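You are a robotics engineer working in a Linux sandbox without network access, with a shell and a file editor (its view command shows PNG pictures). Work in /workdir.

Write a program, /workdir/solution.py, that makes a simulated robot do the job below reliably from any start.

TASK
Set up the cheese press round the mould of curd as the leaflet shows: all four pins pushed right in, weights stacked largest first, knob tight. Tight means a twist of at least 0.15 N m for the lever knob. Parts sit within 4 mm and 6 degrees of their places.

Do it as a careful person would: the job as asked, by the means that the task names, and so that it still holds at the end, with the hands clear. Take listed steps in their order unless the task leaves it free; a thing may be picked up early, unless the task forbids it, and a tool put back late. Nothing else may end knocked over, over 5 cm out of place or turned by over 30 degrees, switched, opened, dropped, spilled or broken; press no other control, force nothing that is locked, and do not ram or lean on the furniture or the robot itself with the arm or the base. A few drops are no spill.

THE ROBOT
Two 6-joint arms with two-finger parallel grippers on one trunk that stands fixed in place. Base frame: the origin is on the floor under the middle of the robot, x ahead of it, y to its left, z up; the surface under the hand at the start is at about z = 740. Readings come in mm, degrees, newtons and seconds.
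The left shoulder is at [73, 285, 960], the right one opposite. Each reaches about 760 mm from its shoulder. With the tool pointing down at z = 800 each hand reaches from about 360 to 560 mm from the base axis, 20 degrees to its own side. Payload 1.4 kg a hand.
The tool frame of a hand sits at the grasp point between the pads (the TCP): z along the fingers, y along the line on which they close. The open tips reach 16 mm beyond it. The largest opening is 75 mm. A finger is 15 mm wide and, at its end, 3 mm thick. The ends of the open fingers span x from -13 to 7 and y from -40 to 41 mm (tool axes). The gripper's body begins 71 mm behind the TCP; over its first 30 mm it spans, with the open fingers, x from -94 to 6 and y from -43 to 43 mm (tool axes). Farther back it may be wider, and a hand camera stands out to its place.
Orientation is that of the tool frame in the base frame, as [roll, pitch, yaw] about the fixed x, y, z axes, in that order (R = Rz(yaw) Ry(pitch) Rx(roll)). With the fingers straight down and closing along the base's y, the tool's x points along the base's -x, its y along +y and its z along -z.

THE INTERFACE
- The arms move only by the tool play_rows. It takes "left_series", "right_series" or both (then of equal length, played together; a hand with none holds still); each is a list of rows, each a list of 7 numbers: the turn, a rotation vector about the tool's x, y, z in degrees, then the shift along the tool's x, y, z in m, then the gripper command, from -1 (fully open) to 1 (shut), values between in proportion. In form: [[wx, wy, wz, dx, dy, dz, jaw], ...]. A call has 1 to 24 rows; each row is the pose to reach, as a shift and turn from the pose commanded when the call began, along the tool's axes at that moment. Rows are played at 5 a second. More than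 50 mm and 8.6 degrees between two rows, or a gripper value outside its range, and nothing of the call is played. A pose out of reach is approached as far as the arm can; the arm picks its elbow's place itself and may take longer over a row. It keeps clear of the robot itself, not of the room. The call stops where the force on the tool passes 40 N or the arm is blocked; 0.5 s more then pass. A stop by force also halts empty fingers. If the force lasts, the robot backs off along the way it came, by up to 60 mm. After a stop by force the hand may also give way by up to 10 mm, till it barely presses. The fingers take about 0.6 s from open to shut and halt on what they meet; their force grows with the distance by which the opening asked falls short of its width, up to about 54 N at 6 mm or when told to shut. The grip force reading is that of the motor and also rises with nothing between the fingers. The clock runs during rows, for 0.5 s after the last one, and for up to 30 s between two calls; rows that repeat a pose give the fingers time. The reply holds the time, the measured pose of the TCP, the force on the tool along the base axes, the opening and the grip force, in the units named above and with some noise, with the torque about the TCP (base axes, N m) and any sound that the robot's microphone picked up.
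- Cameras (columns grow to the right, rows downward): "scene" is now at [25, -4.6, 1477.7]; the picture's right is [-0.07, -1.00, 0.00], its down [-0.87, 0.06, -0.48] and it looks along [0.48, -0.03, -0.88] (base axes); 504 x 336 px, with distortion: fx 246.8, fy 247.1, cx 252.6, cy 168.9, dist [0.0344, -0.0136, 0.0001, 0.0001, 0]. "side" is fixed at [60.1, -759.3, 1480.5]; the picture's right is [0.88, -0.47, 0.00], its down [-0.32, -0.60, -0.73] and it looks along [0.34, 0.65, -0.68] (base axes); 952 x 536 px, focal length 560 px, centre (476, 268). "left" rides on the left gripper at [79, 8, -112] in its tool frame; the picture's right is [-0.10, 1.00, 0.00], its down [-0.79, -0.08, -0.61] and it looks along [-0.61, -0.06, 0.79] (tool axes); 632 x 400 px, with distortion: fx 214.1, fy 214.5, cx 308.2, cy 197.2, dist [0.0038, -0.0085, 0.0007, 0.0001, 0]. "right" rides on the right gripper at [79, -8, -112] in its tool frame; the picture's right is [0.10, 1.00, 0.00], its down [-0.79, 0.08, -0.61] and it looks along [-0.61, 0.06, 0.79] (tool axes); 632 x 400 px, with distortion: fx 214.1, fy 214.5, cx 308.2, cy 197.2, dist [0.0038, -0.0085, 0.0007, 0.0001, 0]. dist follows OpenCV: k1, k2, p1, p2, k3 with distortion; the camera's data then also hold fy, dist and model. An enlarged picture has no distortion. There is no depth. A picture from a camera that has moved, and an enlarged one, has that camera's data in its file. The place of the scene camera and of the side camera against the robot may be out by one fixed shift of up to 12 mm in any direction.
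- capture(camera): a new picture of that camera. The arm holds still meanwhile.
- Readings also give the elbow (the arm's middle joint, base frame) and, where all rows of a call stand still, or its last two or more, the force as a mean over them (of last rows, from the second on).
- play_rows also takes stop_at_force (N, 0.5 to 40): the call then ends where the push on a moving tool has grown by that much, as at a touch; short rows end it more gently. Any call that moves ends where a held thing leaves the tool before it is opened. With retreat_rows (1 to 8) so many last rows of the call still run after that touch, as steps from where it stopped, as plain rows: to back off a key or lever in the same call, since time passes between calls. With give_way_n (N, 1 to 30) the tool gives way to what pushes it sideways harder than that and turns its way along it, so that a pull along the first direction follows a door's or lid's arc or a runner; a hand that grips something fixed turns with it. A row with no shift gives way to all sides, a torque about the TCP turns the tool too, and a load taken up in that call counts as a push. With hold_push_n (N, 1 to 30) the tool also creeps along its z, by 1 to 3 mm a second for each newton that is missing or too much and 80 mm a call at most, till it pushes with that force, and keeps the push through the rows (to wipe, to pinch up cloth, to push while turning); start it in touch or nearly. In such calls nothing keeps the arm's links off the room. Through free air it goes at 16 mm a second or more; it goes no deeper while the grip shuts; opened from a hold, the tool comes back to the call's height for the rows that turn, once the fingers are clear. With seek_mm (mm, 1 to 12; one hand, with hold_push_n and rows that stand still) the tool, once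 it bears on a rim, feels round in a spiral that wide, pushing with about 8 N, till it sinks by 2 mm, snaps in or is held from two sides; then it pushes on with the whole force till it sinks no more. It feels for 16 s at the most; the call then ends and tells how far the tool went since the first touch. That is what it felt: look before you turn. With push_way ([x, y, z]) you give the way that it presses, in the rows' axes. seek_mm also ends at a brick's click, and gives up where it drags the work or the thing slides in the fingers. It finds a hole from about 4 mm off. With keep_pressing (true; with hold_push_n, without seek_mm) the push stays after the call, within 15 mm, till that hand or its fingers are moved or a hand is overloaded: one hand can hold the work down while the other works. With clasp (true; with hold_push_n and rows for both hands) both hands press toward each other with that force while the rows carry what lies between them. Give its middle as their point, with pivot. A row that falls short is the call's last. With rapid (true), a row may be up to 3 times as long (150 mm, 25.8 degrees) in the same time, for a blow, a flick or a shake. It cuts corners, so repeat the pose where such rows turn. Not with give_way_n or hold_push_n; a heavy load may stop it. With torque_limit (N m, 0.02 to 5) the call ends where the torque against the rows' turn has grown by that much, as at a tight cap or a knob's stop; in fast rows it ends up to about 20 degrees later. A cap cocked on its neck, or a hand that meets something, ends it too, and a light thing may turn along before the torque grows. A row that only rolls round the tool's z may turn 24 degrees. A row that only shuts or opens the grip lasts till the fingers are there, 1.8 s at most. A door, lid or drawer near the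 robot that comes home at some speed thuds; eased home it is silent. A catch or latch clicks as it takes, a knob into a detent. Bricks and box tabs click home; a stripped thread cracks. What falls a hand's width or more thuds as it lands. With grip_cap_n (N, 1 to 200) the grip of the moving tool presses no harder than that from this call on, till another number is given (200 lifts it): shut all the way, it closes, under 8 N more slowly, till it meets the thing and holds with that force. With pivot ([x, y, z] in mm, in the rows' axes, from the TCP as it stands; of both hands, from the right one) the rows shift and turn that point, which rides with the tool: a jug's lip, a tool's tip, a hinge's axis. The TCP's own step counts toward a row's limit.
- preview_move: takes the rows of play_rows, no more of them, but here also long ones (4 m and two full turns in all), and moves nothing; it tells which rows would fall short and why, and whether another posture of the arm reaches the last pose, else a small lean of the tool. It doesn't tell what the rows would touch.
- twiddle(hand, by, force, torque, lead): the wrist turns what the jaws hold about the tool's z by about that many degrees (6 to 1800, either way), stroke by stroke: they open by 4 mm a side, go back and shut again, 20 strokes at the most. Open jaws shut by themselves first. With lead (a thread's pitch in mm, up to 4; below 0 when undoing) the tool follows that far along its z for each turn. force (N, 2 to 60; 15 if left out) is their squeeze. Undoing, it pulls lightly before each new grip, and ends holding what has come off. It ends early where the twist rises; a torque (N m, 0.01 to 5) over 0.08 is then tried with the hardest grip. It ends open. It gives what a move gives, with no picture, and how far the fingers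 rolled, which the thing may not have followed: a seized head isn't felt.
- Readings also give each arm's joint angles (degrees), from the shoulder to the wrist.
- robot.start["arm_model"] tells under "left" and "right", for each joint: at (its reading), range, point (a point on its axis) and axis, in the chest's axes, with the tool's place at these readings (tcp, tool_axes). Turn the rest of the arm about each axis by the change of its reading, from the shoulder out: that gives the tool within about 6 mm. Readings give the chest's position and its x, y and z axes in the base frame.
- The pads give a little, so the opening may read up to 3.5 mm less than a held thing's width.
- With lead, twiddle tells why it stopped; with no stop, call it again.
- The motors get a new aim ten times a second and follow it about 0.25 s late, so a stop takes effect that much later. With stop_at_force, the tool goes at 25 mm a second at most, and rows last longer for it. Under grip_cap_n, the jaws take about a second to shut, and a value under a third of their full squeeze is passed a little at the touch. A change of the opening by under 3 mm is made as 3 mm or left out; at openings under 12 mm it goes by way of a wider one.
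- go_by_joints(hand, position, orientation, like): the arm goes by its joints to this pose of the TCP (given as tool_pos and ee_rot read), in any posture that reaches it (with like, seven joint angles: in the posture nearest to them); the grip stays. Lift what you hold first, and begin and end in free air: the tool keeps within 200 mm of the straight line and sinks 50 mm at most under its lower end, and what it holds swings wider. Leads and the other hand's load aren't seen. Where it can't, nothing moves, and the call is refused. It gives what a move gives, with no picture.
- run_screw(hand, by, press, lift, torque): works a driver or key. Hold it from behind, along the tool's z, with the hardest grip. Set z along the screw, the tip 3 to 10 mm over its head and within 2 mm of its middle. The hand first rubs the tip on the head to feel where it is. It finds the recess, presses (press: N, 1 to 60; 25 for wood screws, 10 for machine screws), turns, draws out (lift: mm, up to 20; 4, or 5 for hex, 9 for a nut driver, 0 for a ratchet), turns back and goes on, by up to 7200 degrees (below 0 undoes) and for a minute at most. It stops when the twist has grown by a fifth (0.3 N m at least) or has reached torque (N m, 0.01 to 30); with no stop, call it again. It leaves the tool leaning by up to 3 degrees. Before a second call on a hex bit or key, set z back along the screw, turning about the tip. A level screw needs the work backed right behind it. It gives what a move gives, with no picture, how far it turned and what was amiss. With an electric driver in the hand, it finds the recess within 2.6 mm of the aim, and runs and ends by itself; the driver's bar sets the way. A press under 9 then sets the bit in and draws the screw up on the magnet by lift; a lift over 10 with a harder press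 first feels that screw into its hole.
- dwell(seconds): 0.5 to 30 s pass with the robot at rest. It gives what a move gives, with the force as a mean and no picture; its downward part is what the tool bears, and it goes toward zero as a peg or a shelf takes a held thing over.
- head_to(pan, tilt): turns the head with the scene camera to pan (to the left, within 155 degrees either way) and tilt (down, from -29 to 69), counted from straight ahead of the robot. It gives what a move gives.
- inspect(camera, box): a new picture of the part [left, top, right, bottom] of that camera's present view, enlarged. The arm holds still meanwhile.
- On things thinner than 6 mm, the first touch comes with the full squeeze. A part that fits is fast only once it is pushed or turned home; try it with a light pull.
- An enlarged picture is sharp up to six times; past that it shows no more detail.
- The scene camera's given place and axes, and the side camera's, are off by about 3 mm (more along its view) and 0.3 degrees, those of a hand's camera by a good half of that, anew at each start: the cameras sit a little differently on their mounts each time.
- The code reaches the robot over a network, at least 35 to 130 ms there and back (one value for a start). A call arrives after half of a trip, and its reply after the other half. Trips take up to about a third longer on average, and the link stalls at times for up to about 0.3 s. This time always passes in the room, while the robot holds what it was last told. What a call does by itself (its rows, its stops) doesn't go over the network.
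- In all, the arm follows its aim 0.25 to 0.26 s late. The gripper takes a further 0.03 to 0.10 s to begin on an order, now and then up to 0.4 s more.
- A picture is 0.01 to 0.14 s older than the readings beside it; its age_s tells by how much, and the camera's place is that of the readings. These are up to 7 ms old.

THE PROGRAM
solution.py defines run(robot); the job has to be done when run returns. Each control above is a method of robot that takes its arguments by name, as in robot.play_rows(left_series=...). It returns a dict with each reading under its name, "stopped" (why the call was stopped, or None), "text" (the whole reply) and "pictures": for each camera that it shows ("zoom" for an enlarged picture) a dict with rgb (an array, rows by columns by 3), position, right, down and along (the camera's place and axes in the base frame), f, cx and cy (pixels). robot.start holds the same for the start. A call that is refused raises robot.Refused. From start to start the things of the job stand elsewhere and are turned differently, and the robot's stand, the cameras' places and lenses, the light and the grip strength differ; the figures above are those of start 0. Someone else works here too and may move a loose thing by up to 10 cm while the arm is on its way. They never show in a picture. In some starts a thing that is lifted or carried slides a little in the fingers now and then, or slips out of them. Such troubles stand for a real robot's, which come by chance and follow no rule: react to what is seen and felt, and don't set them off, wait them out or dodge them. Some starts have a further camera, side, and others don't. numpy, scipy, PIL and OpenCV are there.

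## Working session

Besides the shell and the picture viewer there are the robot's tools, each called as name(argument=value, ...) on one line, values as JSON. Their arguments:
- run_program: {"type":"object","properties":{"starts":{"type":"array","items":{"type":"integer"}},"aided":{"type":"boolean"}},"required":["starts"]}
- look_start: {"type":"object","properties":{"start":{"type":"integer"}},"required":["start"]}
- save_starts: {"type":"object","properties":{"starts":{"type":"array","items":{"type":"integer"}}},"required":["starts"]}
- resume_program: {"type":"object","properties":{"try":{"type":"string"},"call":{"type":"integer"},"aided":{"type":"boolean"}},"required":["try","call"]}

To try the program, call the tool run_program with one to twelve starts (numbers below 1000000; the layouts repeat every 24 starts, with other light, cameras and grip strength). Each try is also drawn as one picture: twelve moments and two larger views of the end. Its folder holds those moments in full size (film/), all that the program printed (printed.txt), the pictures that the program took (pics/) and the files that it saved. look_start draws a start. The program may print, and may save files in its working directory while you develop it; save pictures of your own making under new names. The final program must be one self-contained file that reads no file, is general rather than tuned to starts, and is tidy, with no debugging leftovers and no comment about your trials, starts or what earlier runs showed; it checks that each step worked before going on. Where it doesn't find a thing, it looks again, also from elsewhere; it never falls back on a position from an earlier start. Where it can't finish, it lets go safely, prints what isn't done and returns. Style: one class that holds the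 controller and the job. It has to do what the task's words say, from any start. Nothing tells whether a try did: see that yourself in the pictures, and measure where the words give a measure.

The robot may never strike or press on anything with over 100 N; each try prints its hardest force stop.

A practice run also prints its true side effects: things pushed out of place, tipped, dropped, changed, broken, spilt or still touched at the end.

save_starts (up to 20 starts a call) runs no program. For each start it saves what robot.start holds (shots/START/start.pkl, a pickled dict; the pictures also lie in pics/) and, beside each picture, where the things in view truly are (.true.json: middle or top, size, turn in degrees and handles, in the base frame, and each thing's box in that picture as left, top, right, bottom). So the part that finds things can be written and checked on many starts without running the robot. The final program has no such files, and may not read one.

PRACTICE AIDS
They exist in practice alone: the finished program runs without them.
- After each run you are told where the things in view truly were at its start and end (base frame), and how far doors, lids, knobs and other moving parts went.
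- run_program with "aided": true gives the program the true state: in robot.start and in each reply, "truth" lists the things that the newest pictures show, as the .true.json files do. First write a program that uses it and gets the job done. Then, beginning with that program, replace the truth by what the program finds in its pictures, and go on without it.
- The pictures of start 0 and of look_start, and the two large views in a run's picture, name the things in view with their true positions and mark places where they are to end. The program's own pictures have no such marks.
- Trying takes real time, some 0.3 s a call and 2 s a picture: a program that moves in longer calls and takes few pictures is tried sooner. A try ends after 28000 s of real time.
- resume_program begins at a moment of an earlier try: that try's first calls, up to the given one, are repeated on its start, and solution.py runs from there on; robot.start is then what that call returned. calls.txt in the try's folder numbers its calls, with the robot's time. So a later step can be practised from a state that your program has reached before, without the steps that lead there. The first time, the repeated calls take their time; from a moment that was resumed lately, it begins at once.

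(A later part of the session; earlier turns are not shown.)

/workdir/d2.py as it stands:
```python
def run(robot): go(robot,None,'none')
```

```bash
cd /workdir; cat src/f_search.py dev.py jl.py
```

```text
# ------------------------------------------------------------------------------------------ searching

WORK_AREA, CELL = np.array([(130, -830), (900, 830)]), 3.0


def in_view(view, points, margin=0):
    pixels, depth = project(view, points)
    return (depth > 20) & (pixels > margin).all(-1) & (pixels < view.size - 1 - margin).all(-1)


def within(lines, points, margin):
    return (points[..., :2] @ lines[:, :2].T + lines[:, 2]).max(-1) < -margin


def grid(area, height):
    xs, ys = np.meshgrid(*[np.arange(low, high, CELL) for low, high in area.T], indexing="ij")
    return np.stack([xs, ys, 0 * xs + TABLE + height], -1)


def colour_shares(view):
    """For each pixel, how well it goes with each colour."""
    if not hasattr(view, "shares"):
        features = np.log(cv2.GaussianBlur(view.rgb, (0, 0), 0.7) + 10) @ FEATURES.T.astype(np.float32)
        points = grid(np.array([(250, -600), (650, 600)]), 0)[::4, ::4]
        columns, rows = project(view, points[in_view(view, points)])[0].astype(int).T
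        samples = features[rows, columns]
        blue = samples[(samples[:, 1] < -0.1) & (samples[:, 0] > 3.2)]
        features -= np.median(blue, 0) if len(blue) > 50 else (3.76, -0.26, 0)
        view.shares = []
        for mean in np.array(list(COLOURS.values()), np.float32):
            spread = np.float32([0.27, 0.075, 0.03]) + np.abs(mean) * np.float32([0, 0.12, 0.2])
            seen, hue = features / spread, mean[1:] / spread[1:]
            depth = np.clip(seen[..., 1:] @ hue / (hue @ hue + 1e-6), 0.9, 1.6 if abs(mean[2]) > 0.3 else 1.15)
            miss = (seen[..., 0] - mean[0] / spread[0]) ** 2 + ((seen[..., 1:] - depth[..., None] * hue) ** 2).sum(-1)
            share = np.exp(-0.25 * miss)
            share = share ** 2 / (share + view.shares[0] + 1e-3) if view.shares else share
            view.shares.append(share.astype(np.float16))
    return view.shares


def covered(view, things):
    """The pixels that the things take up."""
    mask = np.zeros(view.size[::-1], np.uint8)
    for thing in things:
        for piece in thing.form.pieces:
            corners = piece.corners if piece.planes is not None else carry(piece.frame, [
                (piece.radius * np.cos(a), piece.radius * np.sin(a), z) for a in np.arange(16) * np.pi / 8 for z in piece.span])
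            pixels, depth = project(view, carry(thing.pose, corners))
            if depth.min() > 5:
                cv2.fillConvexPoly(mask, cv2.convexHull(pixels.round().astype(np.int32)), 1)
    return cv2.dilate(mask, np.ones((3, 3))) > 0


def plan_view(views, masks, area, height, colour):
    """A colour's share over a level plane; later views go over earlier ones, and hidden places count little."""
    points, unknown = grid(area, height), 0.6 if colour == COLOUR["table"] else 0.1
    result = np.full(points.shape[:2], unknown / 2, np.float32)
    for view, mask in zip(views, masks):
        shares = np.where(mask, np.float32(unknown), colour_shares(view)[colour].astype(np.float32))
        found = cv2.remap(shares, project(view, points)[0].astype(np.float32), None, cv2.INTER_LINEAR)
        result = np.where(in_view(view, points), found, result)
    return result


def template(form, lie):
    """Points over a shape as it lies and round it: their places, the shape's height there, colours and weights."""
    spacing = np.clip(form.radius / 16, 2.5, 12)
    xs = np.arange(-2 * form.radius - 14, 2 * form.radius + 14, spacing)
    points = np.stack(np.meshgrid(xs, xs, 0), -1).reshape(-1, 3)
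    rays = unit(points - Z * 7500)
    reach, colours = cast([Record(form=form, pose=lie)], Z * (TABLE + 7500), rays)
    inside = reach < 1e4
    away, nearest = distance_transform_edt(~inside.reshape(len(xs), -1), spacing, return_indices=True)
    heights = (7500 + reach * rays[:, 2])[(nearest[0] * len(xs) + nearest[1]).ravel()]
    points[:, 2] = np.where(heights > 100, heights.round(-2), (heights / 6).round() * 6)
    rows = []
    for chosen, weight in ((inside, 0.6), ((away > 3) & (away < 6 + spacing), 0.4)):
        chosen = np.random.default_rng(0).permutation(np.flatnonzero(chosen))[:60]
        rows.append(np.c_[points[chosen], colours[chosen], np.full(len(chosen), weight / len(chosen))])
    return np.vstack(rows)


def likely_places(views, form, lie, yaws, known, table, area, count):
    """The poses at which a shape goes best with the pictures' colours, with their scores."""
    rows, masks, layers = template(form, lie), [covered(view, known) for view in views], {}
    pad = int(np.hypot(rows[:, 0], rows[:, 1]).max() / CELL) + 2
    size = np.array(grid(area, 0).shape[:2])
    wider = np.array([area[0] - pad * CELL, area[0] + (size + pad) * CELL])
    allowed = within(table, grid(wider, 0), -10)
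    for colour in np.unique(rows[:, 3]):
        low = plan_view(views, masks, wider, 0, int(colour))
        for height in np.unique(rows[rows[:, 3] == colour, 2]):
            high = plan_view(views, masks, wider, height, int(colour))
            layers[height, colour] = np.maximum(low, high) if colour == COLOUR["table"] else np.sqrt(low * high) * allowed
    best, turned = np.zeros(size, np.float32), np.zeros(size)
    for yaw in yaws:
        score = np.zeros(size, np.float32)
        cells = (rows[:, :3] @ turn(Z * yaw)[:2].T / CELL).round().astype(int) + pad
        for (i, j), (height, colour, weight) in zip(cells, rows[:, 2:]):
            score += np.float32(weight) * layers[height, colour][i:i + size[0], j:j + size[1]]
        turned[score > best] = yaw
        best = np.maximum(best, score)
    found = []
    for _ in range(count):
        i, j = np.unravel_index(best.argmax(), size)
        found.append((best[i, j], upright(np.r_[area[0] + CELL * np.array([i, j]), 0], turned[i, j]) @ lie))
        cv2.circle(best, (int(j), int(i)), int(max(form.radius / 8, 14) / CELL), 0, -1)
    return found


def search(views, kind, known, table, on_side=False):
    """Looks for a thing on the table among the known ones; gives its likeliest pose and how sure that is."""
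    form, best, plain = SHAPES[kind], Record(score=0, pose=None), kind in ROUND and not on_side
    yaws = [0] if plain else range(-30, 31, 3) if kind == "leaflet" else range(0, 360, 5 if form.radius > 60 else 15)
    lie = pose((-form.centre[2], 0, TABLE + form.high[0]), turn(Y * 90)) if on_side else resting(kind, (0, 0), 0)
    places = likely_places(views, form, lie, yaws, known, table, WORK_AREA, 5)
    for share, place in places:
        if share < 0.75 * places[0][0] or best.score > share + 0.6:
            break
        for yaw in dict(knob=(0, 30), frame=(0, 180), lever=(0, 180)).get(kind, (0,)):
            thing = Record(form=form, pose=place @ upright((0, 0, 0), yaw))
            points = carry(thing.pose, list(itertools.product(*zip(form.low, form.high))))
            view = max(views, key=lambda v: (in_view(v, points).sum(), v.focal[0]))
            turns = 0 if plain and kind != "knob" else min(500 / form.radius, 10)
            fit([view], [thing], [freedom([thing], thing.pose[:3, 3], (0, 0, turns), (5, 5, 0))], known, 1, (4, 2.5))
            score = share + thing.support * min(thing.seen / 15, 1)
            if score > best.score:
                best = Record(score=score, pose=thing.pose, share=share)
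    return best


def table_outline(views):
    """The lines that bound the part of the table that the pictures show."""
    masks = [np.zeros(view.size[::-1], bool) for view in views]
    blue = (plan_view(views, masks, WORK_AREA, 0, COLOUR["table"]) > 0.5).astype(np.uint8)
    _, labels, stats, _ = cv2.connectedComponentsWithStats(cv2.morphologyEx(blue, cv2.MORPH_OPEN, np.ones((5, 5))))
    large = 1 + np.flatnonzero(stats[1:, cv2.CC_STAT_AREA] > 2000)
    return ConvexHull(WORK_AREA[0] + CELL * np.argwhere(np.isin(labels, large))).equations


def strangers(views, known, table):
    """Tall obstacles over the large patches of the table that neither show its colour nor are explained."""
    points, masks = grid(WORK_AREA, 0), [covered(view, known) for view in views]
    odd = (plan_view(views, masks, WORK_AREA, 0, COLOUR["table"]) < 0.02) & within(table, points, 10)
    count, labels = cv2.connectedComponents(cv2.morphologyEx(odd.astype(np.uint8), cv2.MORPH_OPEN, np.ones((9, 9))))
    patches = [points[labels == k] for k in range(1, count) if (labels == k).sum() * CELL ** 2 > 2500]
    rims = [cv2.boxPoints(cv2.minAreaRect(patch[:, :2].astype(np.float32))).round() for patch in patches]
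    return [Record(kind="stranger", pose=pose(), form=shape(
        [hull([(*corner, z) for corner in rim for z in (TABLE, TABLE + 280)])], spacing=500)) for rim in rims]
import pickle,time,os,traceback,glob,sys
from PIL import Image
np.set_printoptions(precision=1,suppress=True,linewidth=200)
NAMES={'press frame':'frame','whey pan':'pan','cheese mould':'mould','follower disc':'follower','guide bar':'bar','plunger rod':'plunger','press lever':'lever','steel pin':'pin','black weight':'black','red weight':'red','green weight':'green','yellow weight':'yellow','lever knob':'knob'}
T0=time.time(); LOG=open('log.txt','w',buffering=1)
import builtins
def log(*a): builtins.print('[%d %.0f]'%(Spy.n,time.time()-T0),*a,file=LOG)
class Spy:
    n=0; truth=None; t=0; last=None
    def __init__(s,r): s.r=r; s.start=r.start; s.Refused=r.Refused; Spy.t=r.start.get('time_s')
    def __getattr__(s,k):
        def f(**kw):
            r=getattr(s.r,k)(**kw); Spy.n+=1; Spy.t=r.get('time_s',Spy.t)
            if 'left_force' in r: Spy.last={k:v for k,v in r.items() if k!='pictures'}
            if r.get('pictures') and 'truth' in r: Spy.truth=r['truth']
            if r.get('stopped') or 'out of reach' in r.get('text',''): log('STOPPED',r.get('stopped'),[l for l in r['text'].split('\n') if not l.startswith(('left_','right_','chest','head','time'))])
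            for l in r.get('text','').split('\n'):
                if 'sound' in l.lower() or 'heard' in l.lower(): log('SOUND',l[:200])
            return r
        return f
def overlay(view,things,screens,k=1.5):
    im=cv2.resize(np.clip(view.rgb,0,255).astype(np.uint8),None,fx=k,fy=k,interpolation=cv2.INTER_CUBIC)
    e=visible_edges(view,things,screens,gap=3)
    for p,c in zip(e.pixel,e.contrast):
        q=np.round((p+.5)*k-.5).astype(int); im[q[1]:q[1]+1,q[0]:q[0]+1]=(0,255,0) if c.any() else (255,0,255)
    return cv2.resize(im,(948,600))
def wrap_method(name,after=None,before=None):
    global log
    old=getattr(CheesePress,name)
    def f(self,*a,**k):
        b=before and before(self,*a,**k)
        r=old(self,*a,**k)
        try: after and after(self,r,b,*a,**k)
        except Exception as e: log('DEVERR',name,repr(e))
        return r
    f.__name__=name; setattr(CheesePress,name,f)
def slim(t): return Record(kind=t.kind,name=getattr(t,'name',t.kind),pose=t.pose.copy(),mounted=getattr(t,'mounted',False))
def rel(t):
    f=[u for u in Spy.truth if u['name']=='press frame']
    return carry(inverse(upright((*f[0]['centre'][:2],740),f[0]['yaw'])),t['centre']) if f else t['centre']
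def pre_look(self,arm,*a,**k):
    for t in self.things: t.seen=0; t.support=0
    return self.tool(arm),arm.held and arm.in_hand.copy(),[slim(t) for t in self.things if t.kind not in UNMODELLED]
def post_look(self,r,b,arm,focus=None,spots=(),seated=False,width=1.0):
    views,(hand,)=r; shown=[t for t in self.things if t.kind not in UNMODELLED]
    Image.fromarray(np.hstack([overlay(v,shown,[hand]) for v in views[-3:]] if len(views)<4 else [overlay(v,shown,[hand]) for v in (views[0],views[1],views[3])])).save('L%04d.jpg'%Spy.n,quality=88)
    pickle.dump(dict(views=[Record(**{**vars(v),'rgb':v.rgb.astype(np.uint8),'slopes':{}}) for v in views],hand=hand.pose,opening=arm.opening,before=b,things=[slim(t) for t in shown],held=arm.held and arm.held.name,truth=Spy.truth,link=arm.link),open('L%04d.pkl'%Spy.n,'wb'))
    m='look %s hand %s %s'%(arm.name[0],hand.pose[:3,3]-b[0][:3,3],turn_of(hand.pose@inverse(b[0])))
    if arm.held: d=arm.in_hand@inverse(b[1]); m+=' held %s %s'%(carry(d,PAD)-PAD,turn_of(d))
    if focus: o=[t for t in b[2] if t.name==focus.name][0]; m+=' focus %s %s'%(focus.pose[:3,3]-o.pose[:3,3],turn_of(focus.pose@inverse(o.pose)))
    if seated and Spy.truth: m+=' TRUE %s est %s'%([(rel(t),t['tilt']) for t in Spy.truth if NAMES[t['name']]==focus.kind and t['centre'][2]>765][-1:],carry(inverse(self.parts['frame'].pose),carry(focus.pose,focus.form.centre)))
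    log(m,' '.join('%s:%d/%.2f'%(getattr(t,'name',t.kind)[:4],t.seen,t.support) for t in shown if t.kind=='frame' or t is focus or t is arm.held))
wrap_method('look',post_look,pre_look)
wrap_method('grip',lambda s,r,b,part,plan:log('gripped',part.name,plan.arm.name,'opening',plan.arm.opening,'width',plan.width,'cost %.1f'%plan.cost,'tilt %.0f'%angle_between(s.tool(plan.arm)[:3,2],-Z),'q',plan.arm.motor.round()))
QUIET=[1]
wrap_method('run_up',lambda s,r,b,arm,tool,way:QUIET[0] or log('  run_up',carry(tool,PAD)-carry(s.tool(arm),PAD),turn_of(tool@inverse(s.tool(arm))),'m %.2f'%arm.drag.mean[12]))
def st(s,arm,target): return 'short %.1f lat %s F %s'%(s.short_of(arm.held,target),((carry(arm.held.pose,target.leads)-carry(target.goal,target.leads))@target.across.T).ravel(),np.array(Spy.last[arm.name+'_force']))+' rot %s'%turn_of(arm.held.pose@inverse(target.goal))
wrap_method('feed',lambda s,r,b,arm,target,aside:log(' fed',st(s,arm,target)))
def tg(s,arm): return s.aim_at(arm.held,arm.held.pose)
def near(s,arm): return arm.held and arm.held.kind!='frame' and apart(tg(s,arm).goal,arm.held.pose)[0]<100
wrap_method('plunge',lambda s,r,b,arm,*a:near(s,arm) and log('   plunged depth',tg(s,arm).depth,st(s,arm,tg(s,arm))),lambda s,arm,*a:near(s,arm) and log('   gate',st(s,arm,tg(s,arm))))
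wrap_method('travel',lambda s,r,b,arm,tool,*a:log('travel',arm.name,tool[:3,3].round(),'miss',tool[:3,3]-s.tool(arm)[:3,3],'m %.2f'%arm.drag.mean[12]))
wrap_method('leave_seated',lambda s,r,b,*a:log('SEATED',b.name,s.sits_right(b),'short %.1f'%s.short_of(b,s.aim_at(b,b.pose))),lambda s,arm,*a:arm.held)
wrap_method('find',lambda s,r,b,part,*a:log('FOUND',part.name,part.pose[:3,3],part.pose[:3,2],'TRUE',[(t['centre'],t['tilt']) for t in Spy.truth or [] if NAMES[t['name']]==part.kind]),lambda s,part,*a:log('FIND',part.name,part.pose is not None and part.pose[:3,3]))
wrap_method('look_at_knob',lambda s,r,b,*a:log('knob gap %.1f'%r))
wrap_method('haul',lambda s,r,b,frame,plan:log('HAULED',frame.pose[:2,3],bearing(frame.pose[:,0]),'wanted',plan.places[-1][:2,3],bearing(plan.places[-1][:,0])))
wrap_method('rub',lambda s,r,b,arm,target,*a:log('   rubbed',st(s,arm,target)),lambda s,arm,target,*a:log('   stuck %.1f'%s.short_of(arm.held,target)))
def save(job,tag):
    d={k:v for k,v in vars(job).items() if k!='robot'}
    for v in [job.head]+[a.lens for a in job.arms]:
        if v: v.slopes={}
    pickle.dump((Spy.n,d),open('S%04d_%s.pkl'%(Spy.n,tag),'wb')); log('==== state',tag,'t',Spy.t)
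def begin(robot,state=None):
    robot=Spy(robot)
    if not state: return CheesePress(robot)
    job=CheesePress.__new__(CheesePress); Spy.n,d=pickle.load(open(state,'rb')); vars(job).update(d); job.robot=robot
    for t in [*job.parts.values(),*job.fixtures]: t.form=SHAPES.get(t.kind,t.form); vars(t).setdefault('mishaps',0); vars(t).setdefault('lost',False)
    return job
def world(job): log('WORLD',' '.join('%s(%.0f,%.0f,%.0f)'%(t.kind,*carry(t.pose,t.form.centre)[:2],bearing(t.pose[:,0])) for t in job.things))
def print(*a):
    tb=sys.exc_info()[2]; log('PRINT',*a,tb and '@'+'/'.join(f.name for f in traceback.extract_tb(tb) if f.name!='f') or '')
log('wall',time.strftime('%H:%M:%S'),'cpus',os.cpu_count(),os.getcwd())
class Halt(Exception): pass
def go(robot,state=None,stop=None):
    job=begin(robot,state); P=CheesePress.persist
    def persist(self,step,*parts):
        tag=parts[0].name if parts else step.__name__
        if step==self.tighten: tag='tighten'
        elif (state and step==self.survey) or (parts and parts[0].mounted): return True
        if tag in('frame','pan'): world(self)
        if parts: save(self,tag)
        if tag==stop: raise Halt
        return P(self,step,*parts)
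    CheesePress.persist=persist
    try: job.work()
    except Halt: pass
    except Exception: log(traceback.format_exc())
    import resource; log('RSS',resource.getrusage(0).ru_maxrss//1024,'cpu %.0f'%time.process_time(),'t',Spy.t)
    return job
_views=CheesePress.table_views
def table_views(self):
    v=_views(self)
    if self.table is not None: pickle.dump(dict(views=[Record(**{**vars(x),'rgb':x.rgb.astype(np.uint8),'slopes':{}}) for x in v],things=[slim(t) for t in self.things if t.kind!='stranger'],table=self.table,truth=Spy.truth),open('T%04d.pkl'%Spy.n,'wb'))
    return v
CheesePress.table_views=table_views
JL=open('joints.pkl','wb')
_play=CheesePress.play
def play(self,arm,commands,**k):
    m0=arm.motor.copy(); r=_play(self,arm,commands,**k)
    pickle.dump(dict(n=Spy.n,arm=arm.name,m0=m0,cmds=np.array(commands),m1=angles_for(arm,self.read_pose(r,arm)),drag=arm.drag.mean.copy(),F=r[arm.name+'_force'],M=r[arm.name+'_moment'],t=r['time_s'],q=r[arm.name+'_joint angles'],op=r[arm.name+'_opening']),JL); JL.flush()
    return r
CheesePress.play=play
_note=CheesePress.note
def note(self,reply,mover=None,path=()):
    if mover: pickle.dump(dict(want=path[-1].copy()),JL)
    return _note(self,reply,mover,path)
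CheesePress.note=note
from lib import *
def rows(r):
    r=str(r); p='runs/%03d_start%s/joints.pkl'%(int(r.split('.')[0]),r.split('.')[1] if '.' in r else '*')
    f=open(glob.glob(p)[0],'rb'); out=[]
    while True:
        try: d=pickle.load(f)
        except EOFError: return out
        if 'want' in d: out[-1].update(d)
        else: out.append(d)
_st=pickle.load(open('shots/0/start.pkl','rb')); ARMS={h:make_arm(h,_st['arm_model'][h],np.array(_st['chest position'])) for h in('left','right')}
if __name__=='__main__':
    f=lambda a:' '.join('%5.1f'%x for x in a)
    for d in rows(sys.argv[1]):
        if int(sys.argv[2])<=d['n']<=int(sys.argv[3]):
            a=ARMS[d['arm']]; c,m,m0=tool_at(a,d['cmds'][-1]),tool_at(a,d['m1']),tool_at(a,d['m0'])
            print(d['n'],len(d['cmds']),'moved',f(m[:3,3]-m0[:3,3]),'|lead',f(c[:3,3]-m[:3,3]),'%.1f'%apart(c,m)[1],'|jl',f(d['cmds'][-1]-d['m1']),'F',d['F'],'m %.2f'%d['drag'][12],d['op'])
```

```bash
cd /workdir; cat src/c_vision.py; cat ov.sh lg.sh mk.sh
```

```text
# --------------------------------------------------------------------------------------------- vision

FEATURES = np.array([[0.25, 0.25, 0.25], [0.7, 0.0, -0.7], [-0.5, 1.0, -0.5]])


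def contrast_table():
    """For each pair of colours, the way in which the features must change from one to the other, if known."""
    values = np.array(list(COLOURS.values()), float)
    change = values[None] - values[:, None]
    dark = np.arange(len(values)) == COLOUR["black"]
    change[..., 0] *= np.where(dark[None] | dark[:, None], 1.0, 0.15)
    shiny, woods = COLOUR["shiny"], [COLOUR["wood"], COLOUR["brown"]]
    change[woods, shiny, 0], change[shiny, woods, 0] = 0.7, -0.7
    return np.where(np.linalg.norm(change, axis=-1, keepdims=True) > 0.3, unit(change), 0.0)


CONTRAST = contrast_table()


def make_view(picture):
    rgb = picture["rgb"].astype(np.float32)
    axes = Rotation.from_matrix(np.c_[picture["right"], picture["down"], picture["along"]]).as_matrix()
    return Record(pose=pose(picture["position"], axes), rgb=rgb, size=np.array(rgb.shape[1::-1]), slopes={},
                  focal=np.array([picture["f"], picture.get("fy", picture["f"])]),
                  middle=np.array([picture["cx"], picture["cy"]]) - 0.5, bend=picture.get("dist", np.zeros(5)))


def project(view, points):
    """Pixels and depths of points."""
    local = carry(inverse(view.pose), points)
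    flat = np.clip(local[..., :2] / np.maximum(local[..., 2:], 1.0), -2, 2)
    square = np.minimum((flat ** 2).sum(-1, keepdims=True), 3.4)
    flat = flat * (1 + view.bend[0] * square + view.bend[1] * square ** 2) \
        + 2 * flat * (flat @ view.bend[[3, 2]])[..., None] + square * view.bend[[3, 2]]
    return flat * view.focal + view.middle, local[..., 2]


def zoom_box(view, points, least):
    """The part of a view that shows the points, no smaller than a share of it."""
    pixels = project(view, points)[0]
    low, high = pixels.min(0), pixels.max(0)
    half = view.size / 2 * np.clip(((high - low + 16) / view.size).max(), least, 1)
    middle = np.clip((low + high) / 2, half, view.size - half)
    return [int(value) for value in np.r_[middle - half, middle + half]]


def slopes(view, blur):
    """The picture's slopes along its columns and rows, in features and relative to its brightness."""
    if blur not in view.slopes:
        smooth = cv2.GaussianBlur(view.rgb, (0, 0), blur)
        level = cv2.GaussianBlur(view.rgb.mean(2), (0, 0), 2.5 * blur)[..., None] + 25
        features = smooth @ FEATURES.T.astype(np.float32)
        view.slopes[blur] = [cv2.Sobel(features, cv2.CV_32F, *way) * (blur + 0.5) * 0.3 / level
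                             for way in ((1, 0), (0, 1))]
    return view.slopes[blur]


def response(view, edges, pixels, blur):
    """How strongly the picture shows each edge at each of its pixels (edges by trials by 2)."""
    grid = pixels.astype(np.float32)
    across, down = [cv2.remap(image, grid, None, cv2.INTER_LINEAR) for image in slopes(view, blur)]
    change = across * edges.normal[:, None, :1] + down * edges.normal[:, None, 1:]
    along = down * edges.normal[:, None, :1] - across * edges.normal[:, None, 1:]
    known = edges.contrast.any(1)[:, None]
    strength = np.where(known, (change * edges.contrast[:, None]).sum(2), 0.7 * np.linalg.norm(change, axis=2))
    return np.maximum(strength - 0.5 * np.linalg.norm(along, axis=2), 0)


def visible_edges(view, things, screens, gap=3.0):
    """Points on the things' edges that the view should show, about gap pixels apart."""
    eye, rows = view.pose[:3, 3], []
    for index, thing in enumerate(things):
        sharp, own, tangents = outline(thing.form, carry(inverse(thing.pose), eye))
        points, ways = carry(thing.pose, sharp), tangents @ thing.pose[:3, :3].T
        pixels, depth = project(view, points)
        length = np.linalg.norm(project(view, points + ways * thing.form.spacing)[0] - pixels, axis=1)
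        keep = (depth > 20) & (pixels > 3).all(1) & (pixels < view.size - 4).all(1)
        keep &= (np.arange(len(own)) * 0.618 % 1 < length / gap) & (length * depth > 0.2 * view.focal[0])
        rows.append(np.c_[own, tangents, points, ways, depth, np.full(len(own), index)][keep])
    rows = np.vstack(rows)
    sight = rows[:, 6:9] - eye
    span = np.linalg.norm(sight, axis=1)
    aside = unit(np.cross(sight, rows[:, 9:12])) * (1.2 * rows[:, 12:13] / view.focal[0])
    reach, colour = cast([*things, *screens], eye, unit(np.vstack([sight, sight - aside, sight + aside])))
    reach, colour = reach.reshape(3, -1), colour.reshape(3, -1)
    keep = (reach[0] > span - 1.5 - 2.5 * np.sqrt(np.linalg.norm(aside, axis=1))) & (reach.min(0) > span - 15)
    edges = Record(own=rows[keep, :3], tangent=rows[keep, 3:6], owner=rows[keep, 13].astype(int),
                   contrast=CONTRAST[colour[1, keep], colour[2, keep]])
    place_edges(view, things, edges)
    return edges


def place_edges(view, things, edges):
    poses = np.array([thing.pose for thing in things])[edges.owner]
    edges.point = np.einsum("nij,nj->ni", poses[:, :3, :3], edges.own) + poses[:, :3, 3]
    ways = np.einsum("nij,nj->ni", poses[:, :3, :3], edges.tangent)
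    edges.pixel, edges.depth = project(view, edges.point)
    along = unit(project(view, edges.point + 0.3 * ways)[0] - edges.pixel)
    edges.normal = np.c_[-along[:, 1], along[:, 0]]


def freedom(members, centre, turns, shifts, axes=np.eye(3)):
    """Lets things or views move together; turns and shifts say how far that is likely, about or along each axis."""
    spread = np.diag(np.r_[np.broadcast_to(turns, 3), np.broadcast_to(shifts, 3)].astype(float))
    return Record(members=members, centre=np.array(centre, float),
                  modes=np.kron(np.eye(2), axes) @ spread[:, spread.any(0)])


def pixel_rates(view, things, edges, freedoms):
    """How the edges' pixels move with each mode of each freedom (edges by 2 by modes)."""
    local = carry(inverse(view.pose), edges.point)
    lens = np.zeros((len(local), 2, 3))
    lens[:, 0, 0], lens[:, 1, 1], lens[:, :, 2] = 1, 1, -local[:, :2] / local[:, 2:]
    lens = lens * (view.focal / local[:, 2:])[..., None] @ view.pose[:3, :3].T
    blocks = []
    for free in freedoms:
        moves = np.array([any(item is member for member in free.members) for item in [*things, view]], float)
        arm = (edges.point - free.centre)[:, None]
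        motion = np.cross(np.radians(free.modes[:3].T)[None], arm) + free.modes[3:].T
        blocks.append(lens @ motion.transpose(0, 2, 1) * (moves[edges.owner] - moves[-1])[:, None, None])
    return np.concatenate(blocks, axis=2)


def apply_step(freedoms, step):
    for free in freedoms:
        twist, step = free.modes @ step[:free.modes.shape[1]], step[free.modes.shape[1]:]
        motion = shifted(about(free.centre, twist[:3]), twist[3:])
        for member in free.members:
            member.pose = motion @ member.pose


def rough_step(view, things, screens, freedoms):
    """The move within the freedoms that lays the edges best on the picture, by ever narrower random trials."""
    edges = visible_edges(view, things, screens, gap=6.0)
    size = sum(free.modes.shape[1] for free in freedoms)
    keep = pixel_rates(view, things, edges, freedoms).any((1, 2))
    if keep.sum() < 8:
        return np.zeros(size)
    keep &= np.arange(len(keep)) * 0.382 % 1 < 260 / keep.sum()
    edges = Record(**{name: values[keep] for name, values in vars(edges).items()})
    rates = pixel_rates(view, things, edges, freedoms).astype(np.float32)
    power, ways = np.linalg.eigh(np.einsum("nai,naj->ij", rates, rates) / len(rates))
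    rng, trials = np.random.default_rng(0), np.zeros((1, size))
    for blur, count, reach in ((3.0, 1500, np.inf), (3.0, 500, 4.0), (1.5, 500, 2.5), (1.5, 400, 1.2)):
        spread = ways * np.minimum(reach / np.sqrt(np.maximum(power, 1e-9)), 1.2 if reach == np.inf else 0.5)
        fresh = trials[rng.integers(len(trials), size=count)] + rng.normal(size=(count, size)) @ spread.T
        trials = np.vstack([trials, fresh])
        strength = response(view, edges, edges.pixel[:, None] + (rates @ trials.T).transpose(0, 2, 1), blur)
        score = (strength / (strength + 0.1)).mean(0) - 0.002 * (trials ** 2).sum(1)
        trials = trials[np.argsort(-score)[:12]]
    return trials[0]


def edge_peaks(view, edges, width):
    """The four likeliest places of each edge along its normal, with their weights."""
    offsets = np.arange(-width, width + 0.1, 0.5)
    strength = response(view, edges, edges.pixel[:, None] + offsets[:, None] * edges.normal[:, None], 0.7)
    before, here, after = strength[:, :-2], strength[:, 1:-1], strength[:, 2:]
    weight = np.where((here > before) & (here >= after) & (here > 0.02), here ** 2 / (here ** 2 + 0.005), 0)
    place = offsets[1:-1] + 0.25 * (after - before) / np.maximum(2 * here - before - after, 1e-6)
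    best = np.argsort(-weight, axis=1)[:, :4]
    return np.take_along_axis(place, best, 1), np.take_along_axis(weight, best, 1)


def fit(views, things, freedoms, screens=(), rough=0, widths=(8, 4, 2.5)):
    """Moves things and views within their freedoms till the edges lie on the pictures.

    The first few freedoms, as many as rough says, are searched widely one by one before all are refined together.
    Gives each thing the number of its edge points in view and the share of them that the pictures bear out,
    and returns the covariance of the modes.
    """
    size = sum(free.modes.shape[1] for free in freedoms)
    total, firmness = np.zeros(size), np.eye(size)
    for free, first in zip(freedoms[:rough], np.cumsum([0] + [free.modes.shape[1] for free in freedoms])):
        step = rough_step(views[0], things, screens, [free])
        apply_step([free], step)
        total[first:first + len(step)] = step
    for width in widths:
        seen = [(view, visible_edges(view, things, screens)) for view in views]
        seen = [(view, edges) for view, edges in seen if len(edges.owner)]
        if not seen:
            for thing in things:
                thing.seen, thing.support = 0, 0.0
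            return firmness
        rates = np.vstack([np.einsum("na,nai->ni", edges.normal, pixel_rates(view, things, edges, freedoms))
                           for view, edges in seen])
        place, weight = map(np.vstack, zip(*[edge_peaks(view, edges, width) for view, edges in seen]))
        step = np.zeros(size)
        for spread in np.geomspace(width / 2, max(width / 6, 0.6), 10):
            miss = place - (rates @ step)[:, None]
            share = weight * np.exp(-0.5 * (miss / spread) ** 2)
            share /= (share.sum(1, keepdims=True) + 0.15) * 4 * spread ** 2
            firmness = rates.T @ (rates * share.sum(1, keepdims=True)) + np.eye(size)
            step += np.linalg.solve(firmness, rates.T @ (share * miss).sum(1) - total - step)
        apply_step(freedoms, step)
        total += step
    owner = np.concatenate([edges.owner for _, edges in seen])
    borne = (weight * (np.abs(place - (rates @ step)[:, None]) < 1.0)).max(1)
    for index, thing in enumerate(things):
        thing.seen = int((owner == index).sum())
        thing.support = borne[owner == index].sum() / max(thing.seen, 1)
    return np.linalg.inv(firmness)
#!/bin/bash
for d in runs/$1_*; do echo "## $d"; grep -E "PRINT|STOPPED|SOUND|HAULED|SEATED .* False|Trouble|Error|RSS|DEVERR|FOUND" $d/log.txt | sed -e 's/array//g' -e 's/  */ /g' -e 's/\[ /[/g' -e 's/ \]/]/g' -e 's/; the commanded pose.*//' -e 's/@persist.persist\?//' | grep -v "torque grew" | cut -c1-${W:-170}; done
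#!/bin/bash
# lg.sh RUN [grep -v patterns]
for d in runs/$1_*; do echo "## $d"; grep -v -E "travel|wall${2:+|$2}" $d/log.txt | sed -e 's/array//g' -e 's/  */ /g' -e 's/\[ /[/g' -e 's/ \]/]/g' | cut -c1-${W:-200}; done
#!/bin/bash
# usage: mk.sh [state.pkl|-] [stop]
s=${1:--}; [ "$s" = "-" ] && s=None || s="'/workdir/$s'"
echo "def run(robot): go(robot,$s,'$2')" > /workdir/d2.py
cd /workdir && python build.py dev.py d2.py
```

```bash
cd /workdir; ls runs | tail -12; head -40 runs/039_start50/log.txt | cut -c1-330; python jl.py 39.50 25 45
```

```text
037_start0
038_start0
039_start49
039_start50
039_start51
039_start53
039_start55
039_start58
039_start61
039_start63
039_start65
039_start71
[0 0] wall 01:15:12 cpus 2 /workdir/runs/039_start50
[1 7] travel left [ 60. 560. 980.] miss [ 3.3 -0.2 -0.1] m 0.00
[2 11] travel right [  60. -560.  980.] miss [-1.7  0.3  0.8] m 0.00
[7 156] WORLD frame(552,-2,-102) lever(291,-58,-83) bar(385,-33,86) pan(338,387,0) mould(387,155,0) follower(536,301,0) black(439,-318,-0) red(516,-354,0) green(546,-250,-0) yellow(464,-426,-0) plunger(381,275,0) knob(586,-583,-14) pin(295,-435,-11) pin(303,-394,-11) pin(311,-353,-11) pin(319,-312,-11) robot(36,0,0) leaflet(767,
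[7 156] ==== state frame t 11.0
[9 230] travel right [385. -37. 816.] miss [-1.4 -0.1  0.6] m 0.00
[10 234] look r hand [-6.8 11.6  2.6] [-0.2 -2.6 -0.8] focus [-0.5 -0.   0. ] [ 0.  0. -0.] fram:600/0.67 bar:211/0.81
[12 243] look r hand [-0.8 -1.2  0. ] [-0.1  0.2 -0.1] focus [0.1 0.2 0. ] [ 0.  0. -0.] fram:479/0.68 bar:335/0.75
[14 249] gripped bar right opening 49.5 width 50 cost 4.3 tilt 25 q [ 33.  41.  89.  37.  22. -51.]
[16 256] look r hand [1.5 0.9 2.4] [ 0.1 -0.3 -0.1] held [ 0.7 -1.3  1.2] [0.2 0.1 0. ] fram:662/0.66 bar:372/0.77
[17 265] travel right [ 476. -509.  792.] miss [ 3.4 -0.2  2.3] m 0.12
[18 268] look r hand [-3.  -1.3  4.3] [ 0.6 -0.4 -0.4] held [-2.   1.3  0.9] [-0.3 -0.1  0.2] fram:62/0.63 bar:381/0.79
[25 295] travel right [  60. -560.  980.] miss [-1.1  1.7 -4.5] m 0.00
[27 304] travel left [485. -42. 896.] miss [4.7 2.6 3.1] m 0.00
[28 306] look l hand [  3.2  12.9 -12.7] [ 3.6  2.  -1.1] focus [-0.6 -1.2  0. ] [ 0.   0.  -0.2] fram:856/0.78
[30 312] look l hand [0.7 0.5 1. ] [-0. -0. -0.] focus [ 0.1 -0.1  0. ] [0.  0.  0.1] fram:811/0.77
[33 321] gripped frame left opening 24.0 width 24 cost 0.8 tilt 58 q [-44.  42.  77.   3.  28. -19.]
[37 330] STOPPED stopped in row 2 (left hand): the arm was blocked; the commanded pose is now the measured one ["left joints allow a turn about the tool's z of: [140.0, -100.0]", 'stops so far: 1', 'stopped in row 2 (left hand): the arm was blocked; the commanded pose is now the measured one']
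[38 334] STOPPED stopped in row 3 (left hand): the arm was blocked; the commanded pose is now the measured one ["left joints allow a turn about the tool's z of: [140.0, -100.0]", 'stops so far: 2', 'stopped in row 3 (left hand): the arm was blocked; the commanded pose is now the measured one']
[39 339] STOPPED stopped in row 8 (left hand): the arm was blocked; the commanded pose is now the measured one ["left joints allow a turn about the tool's z of: [140.0, -100.0]", 'stops so far: 3', 'stopped in row 8 (left hand): the arm was blocked; the commanded pose is now the measured one']
[39 339] PRINT Mishap: the left arm was stopped in row 8 (left hand): the arm was blocked; the commanded pose is now the measured one. @persist/place_frame/haul/slide/drive
[43 349] look l hand [-0.1  0.5  0.4] [ 0.1 -0.  -0.1] focus [ 0.5 -3.2  0. ] [ 0.   0.  -0.3] fram:781/0.76
[44 354] travel left [479. -45. 896.] miss [-2.8  1.4 -3.1] m 0.00
[45 357] look l hand [-0.4 -0.4 -0.5] [-0.   0.1 -0.1] focus [-0.3  0.2  0. ] [ 0.   0.  -0.1] fram:806/0.77
[48 367] look l hand [0.6 0.5 0.2] [0.  0.  0.1] focus [-0.   0.6  0. ] [0.  0.  0.1] fram:810/0.77
[51 377] gripped frame left opening 24.0 width 24 cost 0.8 tilt 58 q [-45.  41.  78.   2.  28. -19.]
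[55 386] STOPPED stopped in row 2 (left hand): the arm was blocked; the commanded pose is now the measured one ["left joints allow a turn about the tool's z of: [140.0, -100.0]", 'stops so far: 4', 'stopped in row 2 (left hand): the arm was blocked; the commanded pose is now the measured one']
[56 389] STOPPED stopped in row 3 (left hand): the arm was blocked; the commanded pose is now the measured one ["left joints allow a turn about the tool's z of: [140.0, -100.0]", 'stops so far: 5', 'stopped in row 3 (left hand): the arm was blocked; the commanded pose is now the measured one']
[57 396] STOPPED stopped in row 8 (left hand): the arm was blocked; the commanded pose is now the measured one ["left joints allow a turn about the tool's z of: [140.0, -100.0]", 'stops so far: 6', 'stopped in row 8 (left hand): the arm was blocked; the commanded pose is now the measured one']
[57 396] PRINT Mishap: the left arm was stopped in row 8 (left hand): the arm was blocked; the commanded pose is now the measured one. @persist/place_frame/haul/slide/drive
[61 406] look l hand [-0.4  0.5  0.2] [ 0.1 -0.  -0.1] focus [ 1.1 -2.5  0. ] [ 0.   0.  -0.1] fram:806/0.78
[62 411] travel left [475. -45. 866.] miss [ 1.1 -1.6  4. ] m 0.00
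[63 413] look l hand [ 0.1  1.1 -1.9] [0.2 0.1 0. ] focus [-1.   0.6  0. ] [0. 0. 0.] fram:806/0.78
[65 419] look l hand [ 0.4 -0.4  0.5] [-0.2 -0.  -0. ] focus [-0.3  0.2  0. ] [0. 0. 0.] fram:871/0.75
[67 426] gripped frame left opening 24.0 width 24 cost 1.3 tilt 58 q [-45.  44.  81.  -4.  29. -20.]
[71 435] STOPPED stopped in row 2 (left hand): the arm was blocked; the commanded pose is now the measured one ["left joints allow a turn about the tool's z of: [140.0, -100.0]", 'stops so far: 7', 'stopped in row 2 (left hand): the arm was blocked; the commanded pose is now the measured one']
[72 438] STOPPED stopped in row 3 (left hand): the arm was blocked; the commanded pose is now the measured one ["left joints allow a turn about the tool's z of: [140.0, -100.0]", 'stops so far: 8', 'stopped in row 3 (left hand): the arm was blocked; the commanded pose is now the measured one']
[73 443] STOPPED stopped in row 8 (left hand): the arm was blocked; the commanded pose is now the measured one ["left joints allow a turn about the tool's z of: [140.0, -100.0]", 'stops so far: 9', 'stopped in row 8 (left hand): the arm was blocked; the commanded pose is now the measured one']
[73 443] PRINT Mishap: the left arm was stopped in row 8 (left hand): the arm was blocked; the commanded pose is now the measured one. @persist/place_frame/haul/slide/drive
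[77 452] look l hand [-0.4  0.5 -0.1] [ 0.1 -0.   0. ] focus [ 1.2 -1.2  0. ] [0. 0. 0.] fram:827/0.77
25 16 moved -409.7 -49.2 169.0 |lead  -4.8   7.2  -1.0 1.4 |jl  -0.5  -1.2   1.4   0.2  -0.8   0.4 F [1.8, -4.5, 1.5] m 0.00 74.5
27 31 moved 425.3 -606.3 -84.4 |lead   4.2  -9.3  -0.1 1.6 |jl  -0.1   1.3  -1.4  -1.2  -1.0   0.7 F [-5.3, 5.5, 0.8] m 0.00 70.0
29 10 moved  29.4 -12.9   2.9 |lead   6.5  -5.3  -1.1 1.1 |jl   0.3   1.4  -1.3  -1.2  -0.9   0.6 F [-7.0, 4.9, 0.3] m 0.00 70.0
31 9 moved  20.0  -6.0 -12.9 |lead   2.3  -0.1  -8.8 1.6 |jl   0.3   1.5  -1.4   1.2  -0.7   0.5 F [-6.2, 5.8, 1.4] m 0.00 70.0
32 10 moved  -0.9   0.3  -1.0 |lead   2.8   0.4  -8.9 1.6 |jl   0.4   1.5  -1.5   1.3  -0.7   0.6 F [-6.9, 6.1, 1.1] m 0.00 70.0
33 6 moved  -0.2  -0.0   0.6 |lead   1.3  -0.8  -0.8 0.3 |jl   0.1   0.3  -0.2  -0.2  -0.3  -0.0 F [-1.6, 1.8, -0.5] m 0.00 24.0
34 2 moved   0.4   0.4   0.9 |lead   7.4  -4.1  17.0 2.9 |jl   0.1  -0.5  -1.0  -1.5   0.5   0.5 F [-2.6, 1.8, -2.1] m 0.22 24.0
35 2 moved  -0.0   0.1   1.1 |lead  13.9  -5.8  34.9 5.8 |jl   0.1  -1.3  -1.4  -3.4   1.4   1.3 F [-3.1, 2.3, -3.4] m 0.44 24.0
36 2 moved   1.3   0.5   0.7 |lead  17.9  -7.5  53.4 8.7 |jl  -0.1  -2.3  -1.8  -5.0   2.5   1.9 F [-2.6, 1.1, -6.5] m 0.66 24.0
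37 2 moved  -0.9  -0.3  -1.7 |lead  24.8  -7.3  73.9 11.7 |jl   0.1  -3.1  -2.6  -6.6   3.4   2.8 F [-0.2, 0.2, -1.7] m 0.88 24.0
38 2 moved  -0.8  -1.1   0.1 |lead  29.0  -6.8  89.9 14.4 |jl   0.2  -3.9  -2.9  -8.3   4.4   3.4 F [2.2, -0.1, -1.7] m 1.10 24.0
39 6 moved  -2.0  -2.2   2.6 |lead  32.9 -12.5 141.0 20.5 |jl   0.2  -6.9  -4.7  -9.8   4.0   3.0 F [1.7, 0.3, -3.2] m 1.10 24.0
40 3 moved   0.0   0.7  -1.2 |lead   1.0  -1.5   1.0 0.3 |jl   0.0   0.1  -0.3  -0.2  -0.2   0.0 F [-2.0, 1.5, -1.6] m 0.00 24.0
41 6 moved   1.9  -0.7   2.0 |lead  -0.9  -0.1  -2.2 0.6 |jl  -0.0   0.2  -0.3   0.7  -0.1  -0.1 F [-0.3, 0.2, -0.1] m 0.00 70.5
42 8 moved -44.1   8.3  30.6 |lead  -9.1   3.2  -0.5 1.8 |jl  -0.2  -1.4   0.8   2.6  -0.6  -0.9 F [5.8, -5.3, -1.5] m 0.00 70.5
44 4 moved  -7.1  -1.4  -4.2 |lead  -6.8  -2.8   4.4 1.9 |jl  -0.2  -1.4   0.8   0.8  -1.5  -1.0 F [5.7, -5.9, -1.5] m 0.00 70.5
```

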